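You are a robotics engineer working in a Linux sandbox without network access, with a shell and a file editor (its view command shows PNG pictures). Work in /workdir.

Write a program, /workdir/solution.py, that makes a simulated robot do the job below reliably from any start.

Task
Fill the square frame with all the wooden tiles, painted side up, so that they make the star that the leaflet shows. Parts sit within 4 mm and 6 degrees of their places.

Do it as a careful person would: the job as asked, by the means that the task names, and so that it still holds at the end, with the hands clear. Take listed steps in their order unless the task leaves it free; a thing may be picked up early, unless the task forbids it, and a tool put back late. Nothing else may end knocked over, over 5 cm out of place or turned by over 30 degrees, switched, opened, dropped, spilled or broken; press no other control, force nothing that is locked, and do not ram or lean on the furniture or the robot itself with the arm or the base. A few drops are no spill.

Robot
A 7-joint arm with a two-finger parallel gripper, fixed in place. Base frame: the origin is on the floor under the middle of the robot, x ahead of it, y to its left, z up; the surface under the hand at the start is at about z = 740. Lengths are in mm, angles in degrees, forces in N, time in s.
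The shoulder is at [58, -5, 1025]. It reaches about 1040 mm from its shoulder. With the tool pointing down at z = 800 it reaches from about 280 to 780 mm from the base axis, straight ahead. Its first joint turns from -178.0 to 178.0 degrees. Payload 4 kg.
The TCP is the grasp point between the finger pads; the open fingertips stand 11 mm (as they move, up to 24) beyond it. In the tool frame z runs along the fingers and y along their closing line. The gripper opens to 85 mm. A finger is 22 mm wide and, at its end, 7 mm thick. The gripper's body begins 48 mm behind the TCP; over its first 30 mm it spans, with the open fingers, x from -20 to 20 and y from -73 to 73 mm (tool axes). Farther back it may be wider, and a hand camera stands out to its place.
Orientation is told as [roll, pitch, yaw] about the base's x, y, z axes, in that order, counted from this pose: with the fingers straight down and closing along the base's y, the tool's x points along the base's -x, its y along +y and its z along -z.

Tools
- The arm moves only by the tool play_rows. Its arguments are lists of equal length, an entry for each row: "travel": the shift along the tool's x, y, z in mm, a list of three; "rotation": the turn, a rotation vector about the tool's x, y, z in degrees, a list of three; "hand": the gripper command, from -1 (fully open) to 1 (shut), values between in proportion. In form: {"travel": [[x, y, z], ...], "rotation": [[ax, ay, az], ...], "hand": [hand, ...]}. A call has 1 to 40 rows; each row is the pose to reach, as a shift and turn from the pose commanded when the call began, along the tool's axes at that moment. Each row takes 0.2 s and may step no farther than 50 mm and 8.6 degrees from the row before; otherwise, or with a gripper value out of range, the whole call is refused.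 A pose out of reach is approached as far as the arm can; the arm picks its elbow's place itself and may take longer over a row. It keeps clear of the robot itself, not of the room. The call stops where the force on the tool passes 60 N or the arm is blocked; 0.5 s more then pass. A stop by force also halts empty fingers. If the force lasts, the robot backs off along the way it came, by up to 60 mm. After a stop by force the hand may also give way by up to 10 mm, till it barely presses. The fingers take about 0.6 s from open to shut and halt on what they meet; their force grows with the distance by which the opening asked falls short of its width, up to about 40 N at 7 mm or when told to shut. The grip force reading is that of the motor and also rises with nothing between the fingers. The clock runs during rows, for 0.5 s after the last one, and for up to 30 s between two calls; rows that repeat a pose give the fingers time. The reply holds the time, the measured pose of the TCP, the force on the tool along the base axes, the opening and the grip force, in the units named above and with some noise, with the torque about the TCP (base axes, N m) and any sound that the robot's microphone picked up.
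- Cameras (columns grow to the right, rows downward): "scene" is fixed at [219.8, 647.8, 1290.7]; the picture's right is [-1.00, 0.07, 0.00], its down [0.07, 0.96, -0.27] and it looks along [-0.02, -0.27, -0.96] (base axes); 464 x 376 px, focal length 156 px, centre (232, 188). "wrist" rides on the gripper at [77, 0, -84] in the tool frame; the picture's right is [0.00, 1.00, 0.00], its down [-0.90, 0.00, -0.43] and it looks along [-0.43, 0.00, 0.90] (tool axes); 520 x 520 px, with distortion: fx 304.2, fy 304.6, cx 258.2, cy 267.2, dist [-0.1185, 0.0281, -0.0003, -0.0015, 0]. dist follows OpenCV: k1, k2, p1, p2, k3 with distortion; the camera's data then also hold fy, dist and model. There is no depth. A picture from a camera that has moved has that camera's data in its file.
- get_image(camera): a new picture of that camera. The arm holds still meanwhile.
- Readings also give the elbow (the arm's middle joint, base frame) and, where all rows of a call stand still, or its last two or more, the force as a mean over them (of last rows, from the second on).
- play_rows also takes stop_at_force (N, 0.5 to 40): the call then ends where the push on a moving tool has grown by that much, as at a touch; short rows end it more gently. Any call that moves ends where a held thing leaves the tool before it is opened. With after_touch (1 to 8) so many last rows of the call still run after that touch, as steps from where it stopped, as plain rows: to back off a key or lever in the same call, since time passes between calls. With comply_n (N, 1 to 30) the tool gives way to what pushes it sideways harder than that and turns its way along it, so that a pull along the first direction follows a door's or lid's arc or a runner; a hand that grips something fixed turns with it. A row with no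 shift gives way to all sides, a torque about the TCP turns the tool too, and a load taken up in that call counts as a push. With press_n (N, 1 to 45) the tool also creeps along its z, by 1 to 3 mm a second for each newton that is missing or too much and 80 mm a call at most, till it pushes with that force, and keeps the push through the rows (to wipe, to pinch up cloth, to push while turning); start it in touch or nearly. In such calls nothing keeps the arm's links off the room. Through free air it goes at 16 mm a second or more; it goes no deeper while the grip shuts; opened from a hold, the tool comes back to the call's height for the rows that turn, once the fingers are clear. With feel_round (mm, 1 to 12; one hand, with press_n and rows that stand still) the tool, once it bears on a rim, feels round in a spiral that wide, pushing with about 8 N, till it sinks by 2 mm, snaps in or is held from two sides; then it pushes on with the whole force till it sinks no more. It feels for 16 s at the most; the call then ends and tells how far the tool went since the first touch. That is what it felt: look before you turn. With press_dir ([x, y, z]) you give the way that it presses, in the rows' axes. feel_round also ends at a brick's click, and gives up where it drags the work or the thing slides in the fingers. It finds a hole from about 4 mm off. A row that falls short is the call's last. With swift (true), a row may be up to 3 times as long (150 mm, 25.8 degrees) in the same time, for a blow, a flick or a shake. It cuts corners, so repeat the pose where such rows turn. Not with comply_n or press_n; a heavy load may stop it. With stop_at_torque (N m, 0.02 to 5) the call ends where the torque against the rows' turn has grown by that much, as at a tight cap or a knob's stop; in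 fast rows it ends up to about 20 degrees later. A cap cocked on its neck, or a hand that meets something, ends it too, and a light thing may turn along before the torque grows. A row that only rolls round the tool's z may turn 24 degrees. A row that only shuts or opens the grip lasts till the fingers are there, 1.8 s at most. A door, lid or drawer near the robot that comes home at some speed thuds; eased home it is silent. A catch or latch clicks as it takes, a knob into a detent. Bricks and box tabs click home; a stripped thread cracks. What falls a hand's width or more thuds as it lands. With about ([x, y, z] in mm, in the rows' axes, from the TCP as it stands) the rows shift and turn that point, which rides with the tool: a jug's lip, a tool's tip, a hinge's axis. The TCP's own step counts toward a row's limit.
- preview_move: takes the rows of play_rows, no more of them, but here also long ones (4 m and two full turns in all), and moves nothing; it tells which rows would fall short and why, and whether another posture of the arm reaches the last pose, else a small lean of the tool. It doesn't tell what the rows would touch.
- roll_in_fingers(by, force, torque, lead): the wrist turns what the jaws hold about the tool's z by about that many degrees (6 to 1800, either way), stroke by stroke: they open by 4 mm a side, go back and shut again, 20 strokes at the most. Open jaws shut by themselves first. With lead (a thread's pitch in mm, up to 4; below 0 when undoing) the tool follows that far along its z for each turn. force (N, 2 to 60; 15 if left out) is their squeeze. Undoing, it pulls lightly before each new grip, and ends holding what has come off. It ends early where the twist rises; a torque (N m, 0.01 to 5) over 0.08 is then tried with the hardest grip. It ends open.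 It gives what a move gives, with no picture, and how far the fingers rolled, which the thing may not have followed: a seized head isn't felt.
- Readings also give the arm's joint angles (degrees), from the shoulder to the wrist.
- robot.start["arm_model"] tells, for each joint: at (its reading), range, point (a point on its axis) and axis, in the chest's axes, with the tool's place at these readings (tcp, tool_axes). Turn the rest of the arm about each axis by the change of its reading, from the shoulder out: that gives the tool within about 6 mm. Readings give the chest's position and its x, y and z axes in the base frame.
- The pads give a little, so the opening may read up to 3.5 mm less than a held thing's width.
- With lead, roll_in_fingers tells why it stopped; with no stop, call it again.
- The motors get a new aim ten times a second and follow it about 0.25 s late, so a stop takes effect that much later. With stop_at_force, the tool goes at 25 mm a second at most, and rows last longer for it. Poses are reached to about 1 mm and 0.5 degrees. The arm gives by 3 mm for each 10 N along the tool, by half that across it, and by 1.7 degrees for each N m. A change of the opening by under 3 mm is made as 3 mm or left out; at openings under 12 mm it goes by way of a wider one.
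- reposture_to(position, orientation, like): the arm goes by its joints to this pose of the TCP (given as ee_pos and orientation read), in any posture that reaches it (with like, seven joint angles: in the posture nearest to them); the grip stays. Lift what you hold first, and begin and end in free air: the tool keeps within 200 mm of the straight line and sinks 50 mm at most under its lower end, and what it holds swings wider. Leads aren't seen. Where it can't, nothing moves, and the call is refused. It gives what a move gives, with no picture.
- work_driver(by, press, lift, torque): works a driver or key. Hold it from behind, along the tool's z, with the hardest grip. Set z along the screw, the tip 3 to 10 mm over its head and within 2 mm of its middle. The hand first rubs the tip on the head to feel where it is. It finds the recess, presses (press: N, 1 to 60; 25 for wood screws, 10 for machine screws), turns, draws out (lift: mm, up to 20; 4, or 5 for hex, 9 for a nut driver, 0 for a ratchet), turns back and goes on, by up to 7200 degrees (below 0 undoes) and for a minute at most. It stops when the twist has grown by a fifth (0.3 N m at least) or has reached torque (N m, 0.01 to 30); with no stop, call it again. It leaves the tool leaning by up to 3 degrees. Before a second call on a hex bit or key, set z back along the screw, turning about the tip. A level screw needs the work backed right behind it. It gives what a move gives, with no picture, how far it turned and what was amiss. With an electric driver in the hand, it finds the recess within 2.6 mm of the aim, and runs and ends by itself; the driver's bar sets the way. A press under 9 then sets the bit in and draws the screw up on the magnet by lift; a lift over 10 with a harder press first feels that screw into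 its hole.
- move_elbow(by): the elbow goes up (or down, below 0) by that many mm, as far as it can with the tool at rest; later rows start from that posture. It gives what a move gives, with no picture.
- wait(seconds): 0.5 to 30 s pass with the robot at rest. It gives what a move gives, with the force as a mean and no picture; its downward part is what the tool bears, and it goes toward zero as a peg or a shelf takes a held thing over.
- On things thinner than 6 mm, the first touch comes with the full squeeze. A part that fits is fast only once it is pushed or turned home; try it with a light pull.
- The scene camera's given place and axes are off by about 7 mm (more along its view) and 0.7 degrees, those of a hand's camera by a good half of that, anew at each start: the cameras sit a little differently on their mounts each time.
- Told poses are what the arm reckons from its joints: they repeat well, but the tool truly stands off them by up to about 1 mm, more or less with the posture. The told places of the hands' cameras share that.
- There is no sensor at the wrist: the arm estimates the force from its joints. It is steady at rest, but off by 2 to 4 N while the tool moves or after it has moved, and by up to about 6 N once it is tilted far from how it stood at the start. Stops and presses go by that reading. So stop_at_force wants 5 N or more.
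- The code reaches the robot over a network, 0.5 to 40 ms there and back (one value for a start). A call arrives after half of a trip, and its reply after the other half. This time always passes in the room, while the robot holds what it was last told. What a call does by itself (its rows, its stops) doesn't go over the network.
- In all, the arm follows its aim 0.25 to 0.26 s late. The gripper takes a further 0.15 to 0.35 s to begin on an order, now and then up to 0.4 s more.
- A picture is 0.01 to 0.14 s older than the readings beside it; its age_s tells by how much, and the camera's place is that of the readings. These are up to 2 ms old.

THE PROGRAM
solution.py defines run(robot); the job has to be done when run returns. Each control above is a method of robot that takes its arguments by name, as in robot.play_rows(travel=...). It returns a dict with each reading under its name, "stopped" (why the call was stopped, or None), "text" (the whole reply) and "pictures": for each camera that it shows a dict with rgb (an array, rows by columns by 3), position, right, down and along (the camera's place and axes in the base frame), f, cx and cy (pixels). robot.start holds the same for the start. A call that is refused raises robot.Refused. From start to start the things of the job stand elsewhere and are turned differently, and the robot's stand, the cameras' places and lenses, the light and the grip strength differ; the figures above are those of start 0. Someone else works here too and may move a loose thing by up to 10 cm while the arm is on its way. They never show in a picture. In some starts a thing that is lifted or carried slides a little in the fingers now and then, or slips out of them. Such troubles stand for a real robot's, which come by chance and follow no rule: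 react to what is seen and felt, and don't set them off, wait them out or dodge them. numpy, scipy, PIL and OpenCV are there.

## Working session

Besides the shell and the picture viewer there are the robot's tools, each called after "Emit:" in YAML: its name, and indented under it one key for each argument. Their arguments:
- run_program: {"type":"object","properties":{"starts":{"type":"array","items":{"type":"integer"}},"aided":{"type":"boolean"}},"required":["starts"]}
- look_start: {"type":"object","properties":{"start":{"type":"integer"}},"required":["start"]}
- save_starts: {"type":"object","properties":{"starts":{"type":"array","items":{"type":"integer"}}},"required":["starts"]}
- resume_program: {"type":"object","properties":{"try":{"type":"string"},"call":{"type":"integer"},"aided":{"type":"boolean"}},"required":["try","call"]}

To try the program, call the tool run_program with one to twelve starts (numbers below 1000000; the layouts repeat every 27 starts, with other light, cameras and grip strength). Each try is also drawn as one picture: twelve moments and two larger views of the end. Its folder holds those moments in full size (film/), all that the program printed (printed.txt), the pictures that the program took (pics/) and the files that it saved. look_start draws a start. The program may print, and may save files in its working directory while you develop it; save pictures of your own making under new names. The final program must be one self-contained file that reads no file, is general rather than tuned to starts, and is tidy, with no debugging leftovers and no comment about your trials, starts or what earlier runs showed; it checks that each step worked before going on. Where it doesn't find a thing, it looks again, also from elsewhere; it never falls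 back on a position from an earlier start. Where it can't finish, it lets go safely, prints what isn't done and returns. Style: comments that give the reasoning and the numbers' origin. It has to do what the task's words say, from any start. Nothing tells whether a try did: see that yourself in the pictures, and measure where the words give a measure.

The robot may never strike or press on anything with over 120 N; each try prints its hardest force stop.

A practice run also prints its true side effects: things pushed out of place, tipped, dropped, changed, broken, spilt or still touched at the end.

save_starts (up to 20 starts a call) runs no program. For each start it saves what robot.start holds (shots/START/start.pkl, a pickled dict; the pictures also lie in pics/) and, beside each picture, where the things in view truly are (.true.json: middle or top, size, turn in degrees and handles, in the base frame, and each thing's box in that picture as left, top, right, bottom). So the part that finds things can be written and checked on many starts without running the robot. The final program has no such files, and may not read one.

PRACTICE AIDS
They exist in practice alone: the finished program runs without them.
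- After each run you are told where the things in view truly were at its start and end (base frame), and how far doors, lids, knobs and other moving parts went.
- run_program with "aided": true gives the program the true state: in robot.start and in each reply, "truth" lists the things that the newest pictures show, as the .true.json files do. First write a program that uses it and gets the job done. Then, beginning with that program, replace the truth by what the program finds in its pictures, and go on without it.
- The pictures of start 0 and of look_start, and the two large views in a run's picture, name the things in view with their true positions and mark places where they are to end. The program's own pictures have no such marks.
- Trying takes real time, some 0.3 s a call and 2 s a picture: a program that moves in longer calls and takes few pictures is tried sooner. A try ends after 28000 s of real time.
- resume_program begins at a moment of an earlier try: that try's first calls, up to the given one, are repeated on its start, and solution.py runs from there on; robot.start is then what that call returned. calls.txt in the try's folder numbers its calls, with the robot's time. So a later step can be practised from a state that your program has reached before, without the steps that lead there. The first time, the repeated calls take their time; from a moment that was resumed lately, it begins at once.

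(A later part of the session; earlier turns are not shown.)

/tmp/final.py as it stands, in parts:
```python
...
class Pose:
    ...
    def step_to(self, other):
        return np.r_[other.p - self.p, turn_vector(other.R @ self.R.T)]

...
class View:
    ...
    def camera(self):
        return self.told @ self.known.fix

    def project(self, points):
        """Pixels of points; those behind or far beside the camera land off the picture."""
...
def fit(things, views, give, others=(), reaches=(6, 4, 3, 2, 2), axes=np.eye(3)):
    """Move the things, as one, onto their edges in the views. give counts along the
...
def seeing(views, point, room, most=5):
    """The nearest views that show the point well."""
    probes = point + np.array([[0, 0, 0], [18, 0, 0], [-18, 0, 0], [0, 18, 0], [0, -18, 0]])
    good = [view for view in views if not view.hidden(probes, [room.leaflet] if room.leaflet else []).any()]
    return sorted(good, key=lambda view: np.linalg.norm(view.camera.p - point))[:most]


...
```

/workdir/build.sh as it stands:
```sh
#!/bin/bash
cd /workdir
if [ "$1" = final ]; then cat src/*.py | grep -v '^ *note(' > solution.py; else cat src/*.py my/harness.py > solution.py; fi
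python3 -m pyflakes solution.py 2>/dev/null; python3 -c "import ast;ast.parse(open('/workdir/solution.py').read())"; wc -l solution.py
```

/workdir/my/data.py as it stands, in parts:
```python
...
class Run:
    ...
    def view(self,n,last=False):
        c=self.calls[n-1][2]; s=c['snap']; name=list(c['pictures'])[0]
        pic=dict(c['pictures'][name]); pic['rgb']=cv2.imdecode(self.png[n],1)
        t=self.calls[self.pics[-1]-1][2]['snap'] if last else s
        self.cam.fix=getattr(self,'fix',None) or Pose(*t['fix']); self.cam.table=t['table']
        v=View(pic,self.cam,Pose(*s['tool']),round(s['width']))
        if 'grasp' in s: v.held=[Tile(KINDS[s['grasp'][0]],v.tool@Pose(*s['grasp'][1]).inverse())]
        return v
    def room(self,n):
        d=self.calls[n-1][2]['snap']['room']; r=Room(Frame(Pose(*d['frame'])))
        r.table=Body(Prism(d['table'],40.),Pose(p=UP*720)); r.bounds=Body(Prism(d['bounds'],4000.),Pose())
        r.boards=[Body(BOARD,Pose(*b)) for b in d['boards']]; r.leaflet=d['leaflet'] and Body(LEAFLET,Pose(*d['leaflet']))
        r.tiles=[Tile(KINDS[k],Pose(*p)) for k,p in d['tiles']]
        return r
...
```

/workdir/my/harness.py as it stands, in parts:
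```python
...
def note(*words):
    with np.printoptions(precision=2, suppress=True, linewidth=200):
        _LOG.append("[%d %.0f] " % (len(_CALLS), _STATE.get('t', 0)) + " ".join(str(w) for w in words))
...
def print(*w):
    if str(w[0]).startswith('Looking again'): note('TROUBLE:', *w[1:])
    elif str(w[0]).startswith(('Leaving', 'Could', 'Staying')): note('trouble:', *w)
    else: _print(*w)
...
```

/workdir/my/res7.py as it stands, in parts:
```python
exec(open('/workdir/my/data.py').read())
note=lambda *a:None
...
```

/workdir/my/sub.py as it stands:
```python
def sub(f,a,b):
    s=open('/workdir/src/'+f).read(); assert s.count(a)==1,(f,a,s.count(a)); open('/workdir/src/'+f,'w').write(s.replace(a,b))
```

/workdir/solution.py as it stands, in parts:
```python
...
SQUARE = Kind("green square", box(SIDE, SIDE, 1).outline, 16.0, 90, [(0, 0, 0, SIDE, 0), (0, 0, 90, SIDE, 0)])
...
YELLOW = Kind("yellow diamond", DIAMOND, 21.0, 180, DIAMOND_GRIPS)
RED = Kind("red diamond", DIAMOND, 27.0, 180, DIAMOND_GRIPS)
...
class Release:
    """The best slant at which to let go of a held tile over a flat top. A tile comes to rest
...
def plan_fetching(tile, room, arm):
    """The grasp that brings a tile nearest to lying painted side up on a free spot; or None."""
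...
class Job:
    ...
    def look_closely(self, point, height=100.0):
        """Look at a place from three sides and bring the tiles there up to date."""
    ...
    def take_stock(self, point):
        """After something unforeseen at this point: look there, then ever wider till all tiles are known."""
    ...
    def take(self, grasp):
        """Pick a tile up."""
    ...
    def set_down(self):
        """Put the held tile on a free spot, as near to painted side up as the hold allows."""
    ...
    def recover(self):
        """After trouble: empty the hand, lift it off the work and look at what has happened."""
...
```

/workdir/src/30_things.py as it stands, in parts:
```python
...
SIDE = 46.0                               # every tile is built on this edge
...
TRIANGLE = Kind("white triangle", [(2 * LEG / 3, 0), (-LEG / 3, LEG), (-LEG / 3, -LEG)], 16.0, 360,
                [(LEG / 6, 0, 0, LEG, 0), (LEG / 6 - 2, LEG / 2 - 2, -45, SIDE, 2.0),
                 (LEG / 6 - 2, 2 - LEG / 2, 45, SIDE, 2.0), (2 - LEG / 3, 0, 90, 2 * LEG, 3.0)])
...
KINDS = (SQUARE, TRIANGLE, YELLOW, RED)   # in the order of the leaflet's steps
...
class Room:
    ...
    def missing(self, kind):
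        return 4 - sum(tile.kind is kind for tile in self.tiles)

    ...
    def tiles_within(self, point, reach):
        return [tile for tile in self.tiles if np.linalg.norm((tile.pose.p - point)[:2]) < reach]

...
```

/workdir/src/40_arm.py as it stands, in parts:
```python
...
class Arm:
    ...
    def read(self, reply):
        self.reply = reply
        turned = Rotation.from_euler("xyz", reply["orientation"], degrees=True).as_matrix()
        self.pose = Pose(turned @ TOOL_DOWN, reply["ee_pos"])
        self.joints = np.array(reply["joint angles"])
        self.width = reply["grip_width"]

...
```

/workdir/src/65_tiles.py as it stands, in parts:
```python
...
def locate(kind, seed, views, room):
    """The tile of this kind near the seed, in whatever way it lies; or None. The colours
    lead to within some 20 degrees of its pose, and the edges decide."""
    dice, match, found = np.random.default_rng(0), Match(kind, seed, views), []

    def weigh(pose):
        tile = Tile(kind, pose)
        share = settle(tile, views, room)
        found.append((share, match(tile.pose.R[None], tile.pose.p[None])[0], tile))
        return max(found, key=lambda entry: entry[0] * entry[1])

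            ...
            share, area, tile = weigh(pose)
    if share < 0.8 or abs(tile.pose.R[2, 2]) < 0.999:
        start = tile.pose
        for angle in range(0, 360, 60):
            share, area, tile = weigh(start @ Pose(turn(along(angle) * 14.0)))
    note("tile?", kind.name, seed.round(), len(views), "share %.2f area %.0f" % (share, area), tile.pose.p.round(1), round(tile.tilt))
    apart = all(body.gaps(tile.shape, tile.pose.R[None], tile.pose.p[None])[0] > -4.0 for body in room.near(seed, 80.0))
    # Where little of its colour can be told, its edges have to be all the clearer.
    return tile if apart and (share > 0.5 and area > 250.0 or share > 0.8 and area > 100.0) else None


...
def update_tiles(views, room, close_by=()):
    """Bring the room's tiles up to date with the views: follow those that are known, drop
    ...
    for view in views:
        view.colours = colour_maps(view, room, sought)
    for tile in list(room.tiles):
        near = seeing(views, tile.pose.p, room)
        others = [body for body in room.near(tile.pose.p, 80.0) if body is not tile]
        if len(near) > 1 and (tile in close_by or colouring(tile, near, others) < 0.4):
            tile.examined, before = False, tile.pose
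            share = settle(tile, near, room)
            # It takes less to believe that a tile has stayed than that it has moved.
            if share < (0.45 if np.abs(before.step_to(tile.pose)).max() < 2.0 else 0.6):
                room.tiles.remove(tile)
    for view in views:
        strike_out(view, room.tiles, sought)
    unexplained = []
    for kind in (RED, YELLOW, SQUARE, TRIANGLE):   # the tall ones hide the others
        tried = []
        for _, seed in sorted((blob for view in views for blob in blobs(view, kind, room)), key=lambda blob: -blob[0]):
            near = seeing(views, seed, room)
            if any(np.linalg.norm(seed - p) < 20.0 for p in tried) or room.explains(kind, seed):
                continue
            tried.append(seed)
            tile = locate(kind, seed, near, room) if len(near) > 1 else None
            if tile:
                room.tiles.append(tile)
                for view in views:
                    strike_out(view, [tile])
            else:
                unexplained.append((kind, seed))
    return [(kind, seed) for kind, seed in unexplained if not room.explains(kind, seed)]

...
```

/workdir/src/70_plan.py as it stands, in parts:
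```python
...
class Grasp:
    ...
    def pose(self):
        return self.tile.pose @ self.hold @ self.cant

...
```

```bash
cd /workdir && ./build.sh dev; grep -H "EXP flat\|Leaving\|Staying\|unwind" runs/032*/log.txt | cut -c10-140 | head -60
```

```text
2130 solution.py
start209/log.txt:[67 149] unwind [-44.   85.9 -71.9 123.6 -27.6 -47.8  10.1]
start209/log.txt:[75 174] EXP flat red tilt 94 -> 0 moved 2 fall 37 cost 4.5 [0.  0.8 0.6] steady 2.9 [-0.36  0.51 28.24] [-0.92 -0
start209/log.txt:[89 201] unwind [-50.7 102.4 -54.1 133.3  27.4 -69.3  77.5]
start209/log.txt:[115 255] EXP flat red tilt 91 -> 0 moved 11 fall 37 cost 4.5 [0.  0.8 0.6] steady 2.9 [-1.05 -0.32 29.78] [ 0.92 
start209/log.txt:[142 307] EXP flat yel tilt 93 -> 0 moved 3 fall 37 cost 2.0 [0.  0.8 0.6] steady 4.8 [-0.37 -0.1  29.03] [ 0.92 -
start209/log.txt:[182 385] EXP flat red tilt 93 -> 0 moved 4 fall 37 cost 4.8 [0.  0.8 0.6] steady 2.9 [-0.85 -0.12 28.23] [ 0.92  
start209/log.txt:[260 536] EXP flat gre tilt 90 -> 0 moved 1 fall 24 cost 0.9 [-0.91  0.    0.41] steady -6.9 [ 1.22  0.79 17.9 ] [
start209/log.txt:[282 579] EXP flat red tilt 92 -> 0 moved 10 fall 37 cost 4.6 [0.  0.8 0.6] steady 2.9 [-12.58  -0.01  28.32] [ 0.
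start209/log.txt:[320 654] unwind [ 37.2  56.5  49.3  63.1 139.4 -76.5 -29. ]
start209/log.txt:[326 679] EXP flat red tilt 92 -> 0 moved 4 fall 37 cost 4.7 [ 0.  -0.8  0.6] steady 2.9 [-5.89  0.35 28.69] [-0.9
start209/log.txt:[368 762] EXP flat yel tilt 92 -> 0 moved 7 fall 37 cost 1.8 [0.  0.8 0.6] steady 4.8 [-0.29  0.68 28.41] [ 0.92  
start209/log.txt:[403 830] unwind [ -44.9   94.3  -80.8  120.8  -34.9  -52.8 -155.1]
start209/log.txt:[411 858] EXP flat red tilt 92 -> 0 moved 7 fall 37 cost 4.8 [ 0.  -0.8  0.6] steady 2.9 [-0.8   0.53 28.78] [-0.9
start221/log.txt:[70 149] EXP flat red tilt 92 -> 0 moved 11 fall 37 cost 5.0 [0.  0.8 0.6] steady 2.9 [ 1.18 -0.16 27.85] [-0.92  
start221/log.txt:[88 187] unwind [ 38.5  51.   53.6  79.6 138.2 -70.4 -22.7]
start221/log.txt:[113 250] EXP flat red tilt 91 -> 0 moved 11 fall 37 cost 4.8 [ 0.  -0.8  0.6] steady 2.9 [-0.2   0.23 28.55] [-0.
start221/log.txt:[149 323] unwind [ -17.5   52.6  -54.6   81.4 -136.   -68.6  -85.2]
start221/log.txt:[153 342] EXP flat yel tilt 92 -> 0 moved 6 fall 37 cost 2.2 [0.  0.8 0.6] steady 4.8 [ 0.33  0.02 28.42] [ 0.93 -
start221/log.txt:[624 1313] EXP flat red tilt 93 -> 0 moved 6 fall 37 cost 4.6 [0.  0.8 0.6] steady 2.9 [ 0.17  0.1  28.41] [-0.92 
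start221/log.txt:[1038 2165] EXP flat yel tilt 91 -> 0 moved 9 fall 37 cost 1.8 [ 0.  -0.8  0.6] steady 4.8 [ 0.   -0.22 29.23] [ 0
start221/log.txt:[1323 2754] EXP flat red tilt 92 -> 0 moved 10 fall 37 cost 4.6 [0.  0.8 0.6] steady 2.9 [ 0.28  0.41 28.16] [-0.9
start316/log.txt:[1 0] unwind [128.1 -43.   79.   92.   42.3  96.  132.3]
start316/log.txt:[69 153] unwind [ -11.    54.7  -36.3   62.4 -149.2  -71.4  -70.7]
start316/log.txt:[73 169] EXP flat red tilt 91 -> 0 moved 2 fall 37 cost 4.8 [0.  0.8 0.6] steady 2.9 [ 0.6  -0.12 28.19] [ 0.92 -0
start316/log.txt:[144 304] unwind [-58.1 103.8 -59.9 133.4  25.6 -21.7  90.9]
start316/log.txt:[189 398] unwind [  47.8   50.4  -47.1   79.3 -142.1  -66.4   56.1]
start316/log.txt:[216 462] EXP flat gre tilt 90 -> 0 moved 2 fall 7 cost 0.5 [-0.91  0.    0.41] steady -9.0 [-2.28  0.6  18.87] [0
start316/log.txt:[290 617] unwind [ 10.1  57.3 -41.1 130.6 123.9  77.2 -66.5]
start316/log.txt:[299 642] EXP flat yel tilt 92 -> 0 moved 7 fall 40 cost 2.8 [ 0.   -0.77  0.64] steady 4.0 [-0.17 -0.2  25.88] [0
```

```bash
cd /workdir && awk '{gsub(/\[/,"",$1)} $1+0>=205 && $1+0<=400' runs/032_start221/log.txt | grep -v "frame share" | cut -c1-150 | head -60
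```

```text
206 453] held 0.76 0.67 [-0.13 0.6 -0.03 0. -0. 0. ] [-0.45 0.51 -1.23 0.01 1.5 0.23]
206 453] set down [486. 356. 785.] fall 2 cost 0.4 [-0.94 0. 0.33]
218 477] EXP side gre tilt 0 -> 91 moved 0 fall 2 cost 0.4 [-0.94 0. 0.33] steady -2.2 [ 0.96 0.6 19.91] [-0.95 -0. 0.31]
218 477] fetch: cost 1.2, of it release 1.0, fall 28 46.0 [-0.07 0.05 -1. ] [-0.93 0. 0.37]
218 477] take green square [500.2 343.2 780.2] tilt 91 cost 0.2 [-0.07 0.05 -1. ] 63.0
220 481] follow green 0.80 0.94 [ 0.56 0.12 0.03 0.21 0.1 -0.77]
223 487] width 46.2 46.0 43.1
226 490] held 0.66 0.93 [-0.15 -0.4 -0.02 0. 0. -0.01] [ 0.24 -0.5 0.09 0.01 1.73 -0.04]
226 490] set down [484. 340. 778.] fall 26 cost 1.0 [-0.93 0. 0.37]
228 493] TROUBLE the tile has slipped out
241 519] tile? white triangle [591. 432. 762.] 3 share 0.68 area 774 [590.1 441.4 748. ] 180
261 551] board? 1.22 0.85 [ 71.6 679. 748. ] 127.9
261 551] board? 1.22 0.86 [492.8 261.6 748. ] 134.3
261 551] board? 0.84 0.23 [405.9 -57.3 748. ] 134.9
261 551] leaflet? 2.04 [414. 683. 740.] 26.2
261 551] tile? white triangle [591. 415. 762.] 4 share 0.62 area 344 [594.3 424.2 756. ] 149
279 596] tile? green square [568. 405. 762.] 2 share 0.76 area 423 [592.6 430.8 748. ] 180
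291 621] tile? white triangle [593. 421. 762.] 3 share 0.95 area 484 [594.2 421.2 750.1] 175
324 694] tile? green square [568. 405. 762.] 2 share 0.72 area 330 [591.6 430.7 748. ] 0
345 737] fetch: cost 1.4, of it release 1.6, fall 46 32.526911934581186 [ 0. 0. -1.] [-0.98 0. 0.21]
345 737] take red diamond [136.2 634.1 769.5] tilt 0 cost -0.2 [ 0. 0. -1.] 49.526911934581186
347 744] follow red d 0.96 0.96 [-0.08 0.37 0. -0. 0. -0.06]
350 750] width 32.6 32.526911934581186 42.7
353 753] held 0.94 0.94 [ 0.35 0.06 0.02 -0. -0. -0. ] [ 0.12 0.07 0.38 -0.02 -0.9 0.16]
353 753] set down [443. 352. 803.] fall 46 cost 1.6 [-0.98 0. 0.21]
365 777] tile? red diamond [434. 340. 762.] 3 share 0.84 area 2114 [439.3 345.4 773.7] 93
365 777] tile? green square [577. 401. 762.] 2 share 0.80 area 200 [591.8 432. 748. ] 180
391 820] board? 1.22 0.86 [ 71.7 679. 748. ] 127.9
391 820] board? 1.22 0.85 [492.8 261.6 748. ] 134.3
391 820] board? 0.85 0.23 [404.7 -56.2 748. ] 135.0
391 820] leaflet? 2.05 [414. 683. 740.] 26.2
```

```bash
cd /workdir && grep "tile? green\|tile? white" runs/032_start221/log.txt | awk '{gsub(/\[/,"",$1)} $1+0>=228' | cut -c1-130 | head -40; cat > /tmp/g1.py <<'E'
exec(open('/workdir/my/data.py').read())
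r=Run('032_start221'); P=np.array([592,431,750.])
ims=[]
for n in [n for n in r.pics if 228<n<330]:
    v=r.view(n); room=r.room(n)
    if seeing([v],P,room):
        u=v.project(P[None])[0].astype(int); d=np.linalg.norm(v.camera.p-P)
        im=cv2.copyMakeBorder(v.rgb,80,80,80,80,0)[u[1]:u[1]+160,u[0]:u[0]+160]
        im=cv2.resize(im,(240,240),interpolation=cv2.INTER_CUBIC); cv2.putText(im,'%d d%.0f'%(n,d),(2,12),0,0.45,(255,0,0)); ims.append(im)
print(len(ims)); ims=ims[:15]
while len(ims)%5: ims.append(ims[0]*0)
cv2.imwrite('/tmp/g1.png',np.vstack([np.hstack(ims[i:i+5]) for i in range(0,len(ims),5)])[...,::-1])
E
python3 /tmp/g1.py
```

```text
241 519] tile? white triangle [591. 432. 762.] 3 share 0.68 area 774 [590.1 441.4 748. ] 180
261 551] tile? white triangle [591. 415. 762.] 4 share 0.62 area 344 [594.3 424.2 756. ] 149
279 596] tile? green square [568. 405. 762.] 2 share 0.76 area 423 [592.6 430.8 748. ] 180
291 621] tile? white triangle [593. 421. 762.] 3 share 0.95 area 484 [594.2 421.2 750.1] 175
324 694] tile? green square [568. 405. 762.] 2 share 0.72 area 330 [591.6 430.7 748. ] 0
365 777] tile? green square [577. 401. 762.] 2 share 0.80 area 200 [591.8 432. 748. ] 180
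409 864] tile? green square [568. 405. 762.] 2 share 0.80 area 325 [591. 430.8 748. ] 0
463 980] tile? green square [568. 405. 762.] 2 share 0.90 area 330 [591.5 430.7 748.8] 2
504 1062] tile? green square [577. 401. 762.] 2 share 0.83 area 205 [591.8 431.7 748. ] 180
549 1152] tile? green square [567. 405. 762.] 2 share 0.83 area 310 [590.8 430.7 751.5] 178
603 1269] tile? green square [568. 405. 762.] 2 share 0.87 area 327 [591.6 430.8 748.5] 3
644 1353] tile? green square [576. 401. 762.] 2 share 0.95 area 203 [590.8 431.5 747.7] 2
688 1440] tile? green square [568. 406. 762.] 2 share 0.73 area 328 [591.5 431.5 749.6] 177
742 1555] tile? green square [568. 405. 762.] 2 share 0.82 area 314 [590.9 430.7 751.4] 178
823 1716] tile? green square [568. 405. 762.] 2 share 0.91 area 328 [591.4 430.8 748. ] 0
877 1831] tile? green square [568. 405. 762.] 2 share 0.83 area 310 [591.7 430.4 750.7] 178
963 2005] tile? green square [568. 405. 762.] 2 share 0.73 area 327 [591.8 430.5 748. ] 0
1017 2121] tile? green square [567. 405. 762.] 2 share 0.70 area 327 [591.1 430.7 748. ] 0
1038 2165] tile? white triangle [592. 444. 762.] 4 share 0.82 area 522 [589.7 440.4 751.5] 178
1102 2291] tile? green square [567. 405. 762.] 2 share 0.77 area 314 [592.6 431.9 748. ] 0
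1117 2324] tile? white triangle [591. 444. 762.] 4 share 0.82 area 511 [589.7 440.8 751.3] 180
1123 2336] tile? white triangle [592. 444. 762.] 3 share 0.70 area 557 [589.8 440.7 751.1] 178
1156 2409] tile? green square [567. 405. 762.] 2 share 0.73 area 324 [591.1 430.9 748. ] 0
1183 2465] tile? green square [581. 399. 762.] 2 share 0.71 area 154 [590.7 431.6 748. ] 0
1203 2504] tile? green square [577. 401. 762.] 2 share 0.70 area 197 [592.2 430.4 750.1] 179
1248 2595] tile? green square [568. 405. 762.] 2 share 0.74 area 325 [591.4 430.9 748. ] 0
1302 2710] tile? green square [567. 405. 762.] 2 share 0.75 area 322 [591.5 430.9 748. ] 0
15
```

View /tmp/g1.png

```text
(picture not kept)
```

```bash
cd /workdir && python3 - <<'E'
exec(open('/workdir/my/sub.py').read())
sub('65_tiles.py', '''    """The tile of this kind near the seed, in whatever way it lies; or None. The colours
    lead to within some 20 degrees of its pose, and the edges decide."""''',
'''    """The tile of this kind near the seed, in whatever way it lies, or None; and the merit of
    that fit. The colours lead to within some 20 degrees of its pose, and the edges decide."""''')
sub('65_tiles.py', '''    return tile if apart and (share > 0.5 and area > 250.0 or share > 0.8 and area > 100.0) else None
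''', '''    plain = share > 0.5 and area > 250.0 or share > 0.8 and area > 100.0
    return (tile, share * area) if apart and plain else (None, 0.0)


def identify(kind, seed, views, room):
    """The tile at a patch of this kind's colour, or None. Bare wood goes with the triangles' white,
    but any tile that lies on its back shows little else, so there the missing kinds are tried, too."""
    tile, merit = locate(kind, seed, views, room)
    if kind is TRIANGLE and not (tile and tile.flat):
        for other in KINDS:
            if other is not kind and room.missing(other) > 0:
                rival, rival_merit = locate(other, seed, views, room)
                # Half a square's underside, well borne out, is more than any chance patch of wood gives.
                if rival_merit > max(merit, 0.6 * SIDE ** 2 / 3):
                    tile, merit = rival, rival_merit
    return tile
''')
sub('65_tiles.py', "tile = locate(kind, seed, near, room) if len(near) > 1 else None", "tile = identify(kind, seed, near, room) if len(near) > 1 else None")
sub('65_tiles.py', '''            # It takes less to believe that a tile has stayed than that it has moved.
            if share < (0.45 if np.abs(before.step_to(tile.pose)).max() < 2.0 else 0.6):
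                room.tiles.remove(tile)
''', '''            # It takes less to believe that a tile has stayed than that it has moved.
            gone = share < (0.45 if np.abs(before.step_to(tile.pose)).max() < 2.0 else 0.6)
            # One too many that shows little paint may have been taken for the wrong kind.
            if gone or (tile.tilt > 100.0 and room.missing(tile.kind) < 0):
                room.tiles.remove(tile)
''')
E
cat > /tmp/g2.py <<'E'
exec(open('/workdir/my/data.py').read())
r=Run('032_start221')
for ns in ((237,239,241),(287,289,291)):
    V=[r.view(n) for n in ns]; room=r.room(ns[-1]); print([room.missing(k) for k in KINDS])
    t0=time.time(); print(update_tiles(V,room,room.tiles_within(np.array([592,431,765.]),110)), [room.missing(k) for k in KINDS], time.time()-t0)
    print([(t.kind.name,t.pose.p,round(t.tilt)) for t in room.tiles_within(np.array([592,431,765.]),60)])
E
python3 /tmp/g2.py; sed -n '/^class Room/,$p' src/30_things.py
```

```text
[1, 0, 0, 0]
tile? white triangle [591. 432. 762.] 3 share 0.68 area 774 [590.1 441.4 748. ] 180
tile? green square [591. 432. 762.] 3 share 0.83 area 1708 [592.9 431.6 748. ] 180
[] [0, 0, 0, 0] 1.3374898433685303
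[('green square', array([592.88, 431.57, 748.  ]), 180)]
[1, -1, 0, 0]
tile? white triangle [594. 432. 762.] 3 share 0.71 area 841 [601.6 433.  750.5] 176
tile? green square [594. 432. 762.] 3 share 0.79 area 1817 [591.9 431.4 748. ] 180
[] [0, 0, 0, 0] 1.523010492324829
[('green square', array([591.9 , 431.43, 748.  ]), 180)]
class Room:
    """All that is known to stand on the table."""

    def __init__(self, frame):
        self.frame, self.table, self.leaflet, self.boards, self.tiles = frame, None, None, [], []
        self.bounds = None   # the hand keeps within these

    @property
    def bases(self):
        return self.boards + self.frame.bodies

    @property
    def bodies(self):
        return self.bases + self.tiles + ([self.leaflet] if self.leaflet else [])

    @property
    def framed(self):
        """The tiles that lie in the frame."""
        return [tile for tile in self.tiles if np.abs(self.frame.pose.local(tile.pose.p)[:2]).max() < INNER]

    def missing(self, kind):
        return 4 - sum(tile.kind is kind for tile in self.tiles)

    def explains(self, kind, point):
        """Is a patch of this kind's colour at the point likely to be part of a known tile?"""
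        return any(tile.distance(point) < 10.0 for tile in self.tiles if tile.kind is kind or self.missing(kind) <= 0)

    def tiles_within(self, point, reach):
        return [tile for tile in self.tiles if np.linalg.norm((tile.pose.p - point)[:2]) < reach]

    def near(self, point, reach):
        return [body for body in self.bodies if body.distance(point) < reach]

    def levels(self, point, reach):
        """The heights of the table and of the boards and frame within reach of a point."""
        return np.array([TABLE] + [body.top for body in self.bases
                                   if body.distance(np.r_[point[:2], body.pose.p[2]]) < reach])

    def clearance(self, R, p, width, held=None, ignore=None, enough=12.0):
        """At many tool poses, the room that the hand and a held tile have to spare."""
        least = np.full(len(p), enough)
        # The leaflet is only found to some 8 mm, and a touch would shift it.
        bodies = [(body, body.top, 8.0 * (body is self.leaflet)) for body in self.bodies if body is not ignore]
        for part, margin in zip(hand_parts(round(width)) + [held] * bool(held), HAND_MARGINS + [0.0]):
            part_R, part_p = R @ part.pose.R, p + R @ part.pose.p
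            corners = part.shape.corners @ part_R.transpose(0, 2, 1) + part_p[:, None]
            low = corners[..., 2].min(axis=1)
            least = np.minimum(least, low - TABLE - margin)
            if self.bounds:
                least = np.minimum(least, -self.bounds.distance(corners).max(axis=1) - margin)
            for body, top, extra in bodies:
                rough = np.maximum(body.distance(part_p) - part.shape.radius, low - top)
                close = np.flatnonzero((rough - margin - extra < least) & (least > -3.0))
                if len(close):
                    gaps = body.gaps(part.shape, part_R[close], part_p[close])
                    least[close] = np.minimum(least[close], gaps - margin - extra)
        return least
```

```bash
cd /workdir && python3 - <<'E'
exec(open('/workdir/my/sub.py').read())
sub('65_tiles.py', '''                # Half a square's underside, well borne out, is more than any chance patch of wood gives.
                if rival_merit > max(merit, 0.6 * SIDE ** 2 / 3):
''', '''                # A diamond's underside has 1500 square mm; a chance patch of wood fits under a quarter of that.
                if rival_merit > max(merit, 400.0):
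''')
E
cat > my/exp_back.py <<'E'
_survey = Job.survey
def _exp_survey(self, frame, views=(), wider=False):
    first = self.room is None
    _survey(self, frame, views, wider)
    if not first: return
    room, arm = self.room, self.arm
    normal = Release.TO_GO
    for kind in (SQUARE, YELLOW, RED, TRIANGLE):
        tile = min([t for t in room.tiles if t.kind is kind], key=lambda t: abs(np.linalg.norm((t.pose.p - arm.shoulder)[:2]) - 560))
        for k in range(4):
            try:
                if tile.tilt > 150: break
                if not tile.examined and not tile.flat: self.look_closely(tile.pose.p)
                Release.TO_GO = np.array([0.0, 14.0, 7.5])
                g = plan_fetching(tile, room, arm)
                if not g: break
                self.take(g); self.set_down()
            except Trouble as t:
                note("TROUBLE", t); Release.TO_GO = normal; self.recover()
            tile = min([t for t in room.tiles if t.kind is kind], key=lambda t: np.linalg.norm(t.pose.p - self.focus))
        Release.TO_GO = normal
        room.tiles.remove(tile); n = len(_CALLS)
        self.take_stock(tile.pose.p + [40.0, -30.0, 0.0])
        new = min(room.tiles, key=lambda t: np.linalg.norm(t.pose.p - tile.pose.p))
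        note("EXP", kind.name, tile.pose.p.round(), "tilt %.0f" % tile.tilt, "->", new.kind.name, new.pose.p.round(), "tilt %.0f" % new.tilt, [room.missing(k) for k in KINDS], "calls", len(_CALLS) - n)
Job.survey = _exp_survey
E
cat src/*.py my/exp_back.py my/harness.py > solution.py
```

```text
(no output)
```

Emit:
run_program:
  starts: [221,520,521,522,523,524]

```text
start 221: the program ran to its end; ended at 1354 s after 673 calls; force stops 0; side effects: none; picture: runs/033_start221/film.png
truly, at the start (base frame, mm): square tile frame middle [325.0, 504.0, 748.0], turned -45.0 degrees; square tile middle [-64.0, 700.0, 764.0], turned 77.0 degrees; square tile middle [181.0, 687.0, 764.0], turned 79.0 degrees; square tile middle [501.0, 131.0, 764.0], turned 177.0 degrees; square tile middle [499.0, 382.0, 764.0], turned -11.0 degrees; triangle tile middle [67.0, 559.0, 764.0], turned 43.0 degrees; triangle tile middle [145.0, 806.0, 748.0], turned 97.0 degrees; triangle tile middle [509.0, 248.0, 764.0], turned -48.0 degrees; triangle tile middle [640.0, 217.0, 764.0], turned 19.0 degrees; diamond tile middle [14.0, 635.0, 766.0], turned -58.0 degrees; diamond tile middle [79.0, 844.0, 766.0], turned -14.0 degrees; diamond tile middle [322.0, 303.0, 764.0], turned 116.0 degrees; diamond tile middle [558.0, 197.0, 766.0], turned -49.0 degrees; diamond tile middle [15.0, 753.0, 769.0], turned -57.0 degrees; diamond tile middle [128.0, 608.0, 769.0], turned -56.0 degrees; diamond tile middle [406.0, 202.0, 769.0], turned -117.0 degrees
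truly, at the end (base frame, mm): square tile frame middle [325.0, 504.0, 748.0], turned -44.0 degrees; square tile middle [324.0, 585.0, 755.0], turned 46.0 degrees; square tile middle [406.0, 505.0, 755.0], turned 46.0 degrees; square tile middle [326.0, 423.0, 755.0], turned 135.0 degrees; square tile middle [244.0, 503.0, 755.0], turned 45.0 degrees; triangle tile middle [280.0, 458.0, 755.0], turned -134.0 degrees; triangle tile middle [280.0, 549.0, 755.0], turned 135.0 degrees; triangle tile middle [371.0, 459.0, 755.0], turned -44.0 degrees; triangle tile middle [370.0, 550.0, 755.0], turned 46.0 degrees; diamond tile middle [343.0, 464.0, 758.0], turned -90.0 degrees; diamond tile middle [365.0, 521.0, 758.0], turned 1.0 degrees; diamond tile middle [308.0, 544.0, 758.0], turned 90.0 degrees; diamond tile middle [285.0, 486.0, 758.0], turned 180.0 degrees; diamond tile middle [285.0, 519.0, 761.0], turned -45.0 degrees; diamond tile middle [309.0, 463.0, 761.0], turned -135.0 degrees; diamond tile middle [342.0, 544.0, 761.0], turned -135.0 degrees
The star is complete.
t 1354.0 cpu 129 troubles 4 [133 289] TROUBLE no free spot for the red diamond|[250 519] the tile has slipped out|[298 609] the tile has slipped out|[602 1205] the tile has slipped out

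start 520: the program ran to its end; ended at 1538 s after 731 calls; force stops 0; side effects: none; picture: runs/033_start520/film.png
truly, at the start (base frame, mm): square tile frame middle [456.0, 434.0, 748.0], turned -51.0 degrees; square tile middle [111.0, 616.0, 764.0], turned -45.0 degrees; square tile middle [380.0, 593.0, 764.0], turned -167.0 degrees; square tile middle [638.0, 81.0, 764.0], turned -52.0 degrees; square tile middle [669.0, 302.0, 764.0], turned -29.0 degrees; triangle tile middle [240.0, 475.0, 764.0], turned 64.0 degrees; triangle tile middle [307.0, 686.0, 764.0], turned -68.0 degrees; triangle tile middle [630.0, 195.0, 764.0], turned 39.0 degrees; triangle tile middle [801.0, 171.0, 764.0], turned -68.0 degrees; diamond tile middle [179.0, 554.0, 766.0], turned -48.0 degrees; diamond tile middle [235.0, 768.0, 762.0], turned -17.0 degrees; diamond tile middle [479.0, 201.0, 765.0], turned 6.0 degrees; diamond tile middle [718.0, 100.0, 766.0], turned 120.0 degrees; diamond tile middle [161.0, 670.0, 769.0], turned -47.0 degrees; diamond tile middle [296.0, 545.0, 769.0], turned -47.0 degrees; diamond tile middle [578.0, 151.0, 769.0], turned -45.0 degrees
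truly, at the end (base frame, mm): square tile frame middle [455.0, 434.0, 748.0], turned -51.0 degrees; square tile middle [375.0, 442.0, 755.0], turned -51.0 degrees; square tile middle [536.0, 426.0, 755.0], turned -140.0 degrees; square tile middle [463.0, 514.0, 755.0], turned -141.0 degrees; square tile middle [447.0, 353.0, 755.0], turned -50.0 degrees; triangle tile middle [505.0, 474.0, 755.0], turned 39.0 degrees; triangle tile middle [415.0, 483.0, 755.0], turned 129.0 degrees; triangle tile middle [406.0, 393.0, 755.0], turned -140.0 degrees; triangle tile middle [496.0, 384.0, 755.0], turned -51.0 degrees; diamond tile middle [498.0, 446.0, 758.0], turned -5.0 degrees; diamond tile middle [442.0, 475.0, 758.0], turned -95.0 degrees; diamond tile middle [413.0, 421.0, 758.0], turned -6.0 degrees; diamond tile middle [467.0, 392.0, 758.0], turned 85.0 degrees; diamond tile middle [476.0, 472.0, 761.0], turned 39.0 degrees; diamond tile middle [416.0, 454.0, 761.0], turned -50.0 degrees; diamond tile middle [435.0, 395.0, 761.0], turned 40.0 degrees
The star is complete.
t 1537.9 cpu 194 troubles 9 [54 141] TROUBLE the green square is not where it was|[58 151] TROUBLE the green square is not where it was|[62 161] TROUBLE the green square is not where it was|[109 259] TROUBLE no clear way to [293. 352. 810.]|[139 317] TROUBLE the fingers did not close on the white triangle as they should|[205 466] TROUBLE the tile has slipped out|[381 825] the arm did not get there: out of reach|[444 954] the

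start 521: the program ran to its end; ended at 1040 s after 515 calls; force stops 0; side effects: none; picture: runs/033_start521/film.png
truly, at the start (base frame, mm): square tile frame middle [434.0, 373.0, 748.0], turned -44.0 degrees; square tile middle [21.0, 602.0, 761.0], turned 76.0 degrees; square tile middle [376.0, 528.0, 757.0], turned -116.0 degrees; square tile middle [621.0, 9.0, 764.0], turned -80.0 degrees; square tile middle [572.0, 287.0, 764.0], turned 31.0 degrees; triangle tile middle [196.0, 437.0, 764.0], turned 50.0 degrees; triangle tile middle [259.0, 596.0, 764.0], turned 136.0 degrees; triangle tile middle [604.0, 146.0, 764.0], turned 45.0 degrees; triangle tile middle [745.0, 121.0, 764.0], turned 45.0 degrees; diamond tile middle [134.0, 507.0, 766.0], turned -51.0 degrees; diamond tile middle [159.0, 724.0, 766.0], turned 86.0 degrees; diamond tile middle [453.0, 155.0, 766.0], turned 73.0 degrees; diamond tile middle [691.0, 57.0, 766.0], turned -60.0 degrees; diamond tile middle [103.0, 635.0, 769.0], turned -55.0 degrees; diamond tile middle [251.0, 493.0, 769.0], turned -49.0 degrees; diamond tile middle [557.0, 97.0, 769.0], turned -40.0 degrees
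truly, at the end (base frame, mm): square tile frame middle [434.0, 373.0, 748.0], turned -44.0 degrees; square tile middle [432.0, 454.0, 755.0], turned 46.0 degrees; square tile middle [353.0, 372.0, 755.0], turned -134.0 degrees; square tile middle [435.0, 293.0, 755.0], turned -44.0 degrees; square tile middle [514.0, 374.0, 755.0], turned 46.0 degrees; triangle tile middle [479.0, 419.0, 755.0], turned 46.0 degrees; triangle tile middle [388.0, 417.0, 755.0], turned 136.0 degrees; triangle tile middle [390.0, 327.0, 755.0], turned -134.0 degrees; triangle tile middle [480.0, 329.0, 755.0], turned -44.0 degrees; diamond tile middle [451.0, 333.0, 758.0], turned -88.0 degrees; diamond tile middle [474.0, 390.0, 758.0], turned 1.0 degrees; diamond tile middle [417.0, 414.0, 758.0], turned 91.0 degrees; diamond tile middle [394.0, 355.0, 758.0], turned 1.0 degrees; diamond tile middle [450.0, 414.0, 761.0], turned -133.0 degrees; diamond tile middle [418.0, 333.0, 761.0], turned -134.0 degrees; diamond tile middle [474.0, 357.0, 761.0], turned -44.0 degrees
The star is complete.
t 1039.8 cpu 108 troubles 0

start 522: the program ran to its end; ended at 1604 s after 794 calls; force stops 0; side effects: none; picture: runs/033_start522/film.png
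truly, at the start (base frame, mm): square tile frame middle [291.0, 431.0, 748.0], turned -50.0 degrees; square tile middle [-92.0, 613.0, 759.0], turned 150.0 degrees; square tile middle [194.0, 584.0, 764.0], turned -42.0 degrees; square tile middle [498.0, 8.0, 756.0], turned -46.0 degrees; square tile middle [481.0, 335.0, 764.0], turned -26.0 degrees; triangle tile middle [82.0, 483.0, 764.0], turned 47.0 degrees; triangle tile middle [75.0, 600.0, 764.0], turned 40.0 degrees; triangle tile middle [483.0, 200.0, 764.0], turned 44.0 degrees; triangle tile middle [666.0, 212.0, 748.0], turned -145.0 degrees; diamond tile middle [24.0, 555.0, 766.0], turned -54.0 degrees; diamond tile middle [37.0, 765.0, 764.0], turned -76.0 degrees; diamond tile middle [322.0, 216.0, 766.0], turned -28.0 degrees; diamond tile middle [557.0, 96.0, 766.0], turned -177.0 degrees; diamond tile middle [18.0, 673.0, 769.0], turned -53.0 degrees; diamond tile middle [140.0, 535.0, 769.0], turned -53.0 degrees; diamond tile middle [435.0, 152.0, 769.0], turned -41.0 degrees
truly, at the end (base frame, mm): square tile frame middle [291.0, 431.0, 748.0], turned -50.0 degrees; square tile middle [298.0, 512.0, 755.0], turned 130.0 degrees; square tile middle [210.0, 439.0, 755.0], turned -50.0 degrees; square tile middle [283.0, 352.0, 755.0], turned -50.0 degrees; square tile middle [371.0, 424.0, 755.0], turned -140.0 degrees; triangle tile middle [341.0, 472.0, 755.0], turned 40.0 degrees; triangle tile middle [330.0, 382.0, 755.0], turned -50.0 degrees; triangle tile middle [251.0, 481.0, 755.0], turned 130.0 degrees; triangle tile middle [241.0, 391.0, 755.0], turned -140.0 degrees; diamond tile middle [279.0, 473.0, 758.0], turned 85.0 degrees; diamond tile middle [303.0, 390.0, 758.0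], turned -95.0 degrees; diamond tile middle [332.0, 444.0, 758.0], turned -4.0 degrees; diamond tile middle [249.0, 419.0, 758.0], turned 175.0 degrees; diamond tile middle [270.0, 393.0, 761.0], turned -140.0 degrees; diamond tile middle [312.0, 470.0, 761.0], turned -139.0 degrees; diamond tile middle [252.0, 452.0, 761.0], turned -50.0 degrees
The star is complete.
t 1603.7 cpu 163 troubles 6 [219 466] TROUBLE the fingers did not close on the white triangle as they should|[235 499] TROUBLE no free spot for the white triangle|[318 669] the tile has slipped out|[334 698] the tile has slipped out|[410 836] the tile has slipped out|[539 1082] the arm did not get there: out of reach

start 523: the program ran to its end; ended at 1682 s after 889 calls; force stops 0; side effects: none; picture: runs/033_start523/film.png
truly, at the start (base frame, mm): square tile frame middle [494.0, 465.0, 748.0], turned -45.0 degrees; square tile middle [99.0, 631.0, 762.0], turned 171.0 degrees; square tile middle [399.0, 607.0, 764.0], turned 147.0 degrees; square tile middle [652.0, 109.0, 764.0], turned -78.0 degrees; square tile middle [708.0, 339.0, 764.0], turned 131.0 degrees; triangle tile middle [333.0, 472.0, 756.0], turned -15.0 degrees; triangle tile middle [318.0, 719.0, 764.0], turned -65.0 degrees; triangle tile middle [670.0, 232.0, 764.0], turned 36.0 degrees; triangle tile middle [784.0, 203.0, 764.0], turned 35.0 degrees; diamond tile middle [153.0, 572.0, 756.0], turned 141.0 degrees; diamond tile middle [243.0, 757.0, 766.0], turned -42.0 degrees; diamond tile middle [476.0, 272.0, 756.0], turned -75.0 degrees; diamond tile middle [730.0, 162.0, 766.0], turned -56.0 degrees; diamond tile middle [184.0, 706.0, 769.0], turned 116.0 degrees; diamond tile middle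 [332.0, 580.0, 769.0], turned -46.0 degrees; diamond tile middle [616.0, 191.0, 769.0], turned -48.0 degrees
truly, at the end (base frame, mm): square tile frame middle [494.0, 465.0, 748.0], turned -45.0 degrees; square tile middle [413.0, 465.0, 755.0], turned 136.0 degrees; square tile middle [574.0, 465.0, 755.0], turned 135.0 degrees; square tile middle [494.0, 546.0, 755.0], turned -135.0 degrees; square tile middle [494.0, 385.0, 755.0], turned 135.0 degrees; triangle tile middle [448.0, 420.0, 755.0], turned -135.0 degrees; triangle tile middle [539.0, 420.0, 755.0], turned -45.0 degrees; triangle tile middle [539.0, 511.0, 755.0], turned 45.0 degrees; triangle tile middle [449.0, 510.0, 755.0], turned 135.0 degrees; diamond tile middle [570.0, 267.0, 766.0], turned 142.0 degrees; diamond tile middle [243.0, 757.0, 766.0], turned -42.0 degrees; diamond tile middle [476.0, 272.0, 756.0], turned -75.0 degrees; diamond tile middle [510.0, 425.0, 758.0], turned -90.0 degrees; diamond tile middle [185.0, 706.0, 769.0], turned 116.0 degrees; diamond tile middle [332.0, 580.0, 769.0], turned -46.0 degrees; diamond tile middle [616.0, 191.0, 769.0], turned -48.0 degrees
Not laid: yellow diamond, yellow diamond, yellow diamond, red diamond, red diamond, red diamond, red diamond
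t 1681.7 cpu 140 troubles 2 [150 345] the fingers did not close on the green square as they should|[167 378] the tile has slipped out

start 524: the program ran to its end; ended at 1283 s after 633 calls; force stops 0; side effects: mosaic green3 on the floor; picture: runs/033_start524/film.png
truly, at the start (base frame, mm): square tile frame middle [423.0, 536.0, 748.0], turned -45.0 degrees; square tile middle [32.0, 712.0, 764.0], turned 149.0 degrees; square tile middle [301.0, 707.0, 764.0], turned 142.0 degrees; square tile middle [617.0, 140.0, 764.0], turned 2.0 degrees; square tile middle [598.0, 443.0, 764.0], turned -152.0 degrees; triangle tile middle [242.0, 551.0, 761.0], turned -119.0 degrees; triangle tile middle [166.0, 695.0, 764.0], turned 51.0 degrees; triangle tile middle [589.0, 306.0, 764.0], turned 44.0 degrees; triangle tile middle [733.0, 279.0, 764.0], turned -75.0 degrees; diamond tile middle [125.0, 642.0, 766.0], turned -43.0 degrees; diamond tile middle [148.0, 822.0, 766.0], turned 129.0 degrees; diamond tile middle [397.0, 326.0, 750.0], turned -56.0 degrees; diamond tile middle [658.0, 245.0, 766.0], turned -48.0 degrees; diamond tile middle [96.0, 756.0, 769.0], turned -42.0 degrees; diamond tile middle [289.0, 597.0, 756.0], turned -126.0 degrees; diamond tile middle [541.0, 258.0, 769.0], turned -41.0 degrees
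truly, at the end (base frame, mm): square tile frame middle [423.0, 536.0, 748.0], turned -45.0 degrees; square tile middle [504.0, 536.0, 755.0], turned 135.0 degrees; square tile middle [422.0, 616.0, 755.0], turned 135.0 degrees; square tile middle [343.0, 535.0, 755.0], turned -135.0 degrees; triangle tile middle [314.0, 403.0, 748.0], turned 65.0 degrees; triangle tile middle [166.0, 695.0, 764.0], turned 51.0 degrees; triangle tile middle [589.0, 306.0, 764.0], turned 44.0 degrees; triangle tile middle [733.0, 279.0, 764.0], turned -75.0 degrees; diamond tile middle [196.0, 583.0, 766.0], turned -73.0 degrees; diamond tile middle [148.0, 822.0, 766.0], turned 129.0 degrees; diamond tile middle [397.0, 326.0, 750.0], turned -56.0 degrees; diamond tile middle [658.0, 245.0, 766.0], turned -48.0 degrees; diamond tile middle [96.0, 756.0, 769.0], turned -42.0 degrees; diamond tile middle [289.0, 597.0, 756.0], turned -126.0 degrees; diamond tile middle [541.0, 258.0, 769.0], turned -41.0 degrees; diamond tile middle [528.0, 375.0, 769.0], turned -46.0 degrees
Stopped: a green square is missing
Not laid: green square, white triangle, white triangle, white triangle, white triangle, yellow diamond, yellow diamond, yellow diamond, yellow diamond, red diamond, red diamond, red diamond, red diamond
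t 1282.7 cpu 142 troubles 12 [33 93] TROUBLE the arm did not get there: out of reach|[193 410] no free spot for the green square|[244 527] the fingers did not close on the green square as they should|[261 556] the tile has slipped out|[310 650] a green square is missing|[356 740] a green square is missing|[402 830] a green square is missing|[448 923] a green square is missing|[494 1012] a green square is missing|[540 1103] a
```

```bash
cd /workdir && ./build.sh dev; grep -h "EXP" runs/033*/log.txt | cut -d' ' -f3- | cut -c1-140; echo; awk '{gsub(/\[/,"",$1)} $1+0>=175 && $1+0<=290' runs/033_start524/log.txt | grep -v "frame share\|board?\|follow" | cut -c1-150 | head -40
```

```text
2147 solution.py
EXP green square [152. 438. 748.] tilt 180 -> green square [152. 438. 748.] tilt 180 [0, 0, 0, 0] calls 6
EXP yellow diamond [637.  99. 752.] tilt 176 -> yellow diamond [638.  98. 750.] tilt 180 [0, 0, 0, 0] calls 25
EXP red diamond [580.  34. 754.] tilt 180 -> red diamond [579.  33. 756.] tilt 177 [0, 0, 0, 0] calls 25
EXP white triangle [128. 612. 764.] tilt 180 -> white triangle [128. 613. 764.] tilt 180 [0, 0, 0, 0] calls 6
EXP green square [727. -47. 764.] tilt 123 -> green square [718. -51. 748.] tilt 180 [0, 0, 0, 0] calls 25
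EXP yellow diamond [178. 553. 767.] tilt 0 -> yellow diamond [178. 554. 766.] tilt 0 [0, 0, 0, 0] calls 6
EXP red diamond [573. 269. 770.] tilt 0 -> red diamond [574. 268. 769.] tilt 0 [0, 0, 0, 0] calls 6
EXP white triangle [481. 254. 748.] tilt 180 -> white triangle [481. 254. 748.] tilt 180 [0, 0, 0, 0] calls 6
EXP green square [676. -81. 748.] tilt 180 -> green square [677. -81. 748.] tilt 180 [0, 0, 0, 0] calls 25
EXP yellow diamond [135. 508. 766.] tilt 0 -> yellow diamond [135. 507. 767.] tilt 0 [0, 0, 0, 0] calls 6
EXP red diamond [269. 506. 770.] tilt 180 -> red diamond [269. 506. 770.] tilt 180 [0, 0, 0, 0] calls 6
EXP white triangle [597. 158. 764.] tilt 180 -> white triangle [597. 158. 764.] tilt 180 [0, 0, 0, 0] calls 6
EXP green square [493. 300. 766.] tilt 178 -> green square [492. 300. 764.] tilt 180 [0, 0, 0, 0] calls 6
EXP yellow diamond [579. -32. 750.] tilt 180 -> yellow diamond [580. -33. 750.] tilt 180 [0, 0, 0, 0] calls 24
EXP red diamond [ -1. 580. 770.] tilt 180 -> red diamond [ -1. 580. 770.] tilt 180 [0, 0, 0, 0] calls 6
EXP white triangle [723. 103. 748.] tilt 180 -> white triangle [723. 103. 748.] tilt 180 [0, 0, 0, 0] calls 10
EXP green square [258. 534. 764.] tilt 180 -> green square [258. 534. 766.] tilt 177 [0, 0, 0, 0] calls 6
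EXP yellow diamond [570. 266. 767.] tilt 180 -> yellow diamond [570. 267. 767.] tilt 180 [0, 0, 0, 0] calls 6
EXP red diamond [616. 190. 770.] tilt 0 -> red diamond [616. 190. 770.] tilt 0 [0, 0, 0, 0] calls 6
EXP white triangle [203. 600. 764.] tilt 180 -> white triangle [203. 600. 764.] tilt 180 [0, 0, 0, 0] calls 6
EXP green square [703. 113. 750.] tilt 175 -> green square [703. 113. 748.] tilt 180 [0, 0, 0, 0] calls 6
EXP yellow diamond [196. 583. 767.] tilt 180 -> yellow diamond [196. 583. 767.] tilt 180 [0, 0, 0, 0] calls 6
EXP red diamond [541. 258. 770.] tilt 0 -> red diamond [541. 258. 770.] tilt 0 [0, 0, 0, 0] calls 6
EXP white triangle [316. 408. 748.] tilt 180 -> white triangle [316. 408. 748.] tilt 180 [0, 0, 0, 0] calls 6

175 378] lay green square least 1.6 lift 0.4 err [ 0.44 0.14 0.77 -0.07 -0.21 0.04] True high 1.2 [-0.4, -0.1, 0.8]
185 394] fetch: cost 6.7, of it release 4.9, fall 62 46.0 [ 0.57 0.47 -0.67] [-0.94 0. 0.33]
185 394] take green square [702.5 112.8 748. ] tilt 180 cost 1.8 [ 0.57 0.47 -0.67] 63.0
190 407] width 46.4 46.0 26.5
193 410] held 0.69 0.91 [ 0.21 -0.41 -0. -0. 0. 0.07] [ 5.81 0.39 -0.42 -0.01 11.98 0.21]
193 410] TROUBLE: no free spot for the green square
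195 412] held 0.95 0.95 [-0.41 0.13 0.01 -0. -0.01 0.1 ] [-0.43 0.1 -0.13 0. -0.49 0.07]
195 412] trouble: Could not set the tile aside: no free spot for the green square
200 421] unwind [-46.2 74.9 -66.1 107.9 121.4 20.3 131. ]
216 459] fetch: cost 7.8, of it release 6.4, fall 68 46.0 [ 0.43 -0.51 -0.74] [-0.94 0. 0.33]
216 459] take green square [702. 113.3 748. ] tilt 180 cost 1.4 [ 0.43 -0.51 -0.74] 63.0
221 471] width 46.4 46.0 26.1
224 473] held 0.74 0.74 [-0.4 -0.27 -0.01 0. -0. -0.14] [ 2.11 0.27 -3.75 0.02 1.1 -0.1 ]
224 473] set down [693. 89. 766.] fall 68 cost 6.4 [-0.94 0. 0.33]
232 492] unwind [ 20.2 63.2 36.9 39.4 146.8 -82.1 -153.4]
238 516] tile? green square [698. 98. 762.] 3 share 0.96 area 1928 [696.8 93.2 748. ] 0
238 516] take green square [696.8 93.2 748. ] tilt 0 cost 0.0 [-0. -0. -1.] 63.0
243 525] width 0.0 46.0 21.2
244 527] TROUBLE: the fingers did not close on the green square as they should
252 541] tile? green square [642. 62. 762.] 3 share 0.98 area 1877 [637.9 55.7 748. ] 0
252 541] take green square [637.9 55.7 748. ] tilt 0 cost 0.0 [-0. -0. -1.] 63.0
257 551] width 46.4 46.0 26.2
261 556] TROUBLE: the tile has slipped out
```

```bash
cd /workdir && grep -v "frame share\|board?\|follow\|width" runs/033_start523/log.txt | awk '{gsub(/\[/,"",$1)} $1+0>=440' | cut -c1-140 | head -24; echo ...; tail -8 runs/033_start523/log.txt | cut -c1-140
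```

```text
...
[384 802] held 0.88 0.89 [ 0.38 -0.25 -0.02  0.   -0.    0.14] [ 0.43 -0.1  -0.22  0.01 -0.94 -0.22]
[384 802] frame share 0.95 0.92 [ 0.39  0.06  0.44 -0.   -0.    0.01]
[386 808] lay yellow diamond least 1.6 lift 2.0 err [ 0.32 -0.18 -0.14 -0.    0.1  -0.11] True high 1.9 [2.1, -0.1, 1.0]
[390 812] frame share 0.95 0.96 [-0.4  -0.04 -0.1  -0.   -0.   -0.03]
[390 812]   follow yello 0.95 0.96 [-0.37  0.13  0.   -0.    0.    0.53]
[390 812]   follow green 0.89 0.85 [-0.38  0.08  0.   -0.   -0.    0.31]
[390 812]   follow white 0.92 0.43 [ 0.3   0.07 -0.    0.   -0.    0.35]
[390 812]   follow white 0.88 0.52 [-0.15  0.05  0.   -0.    0.   -0.15]
```

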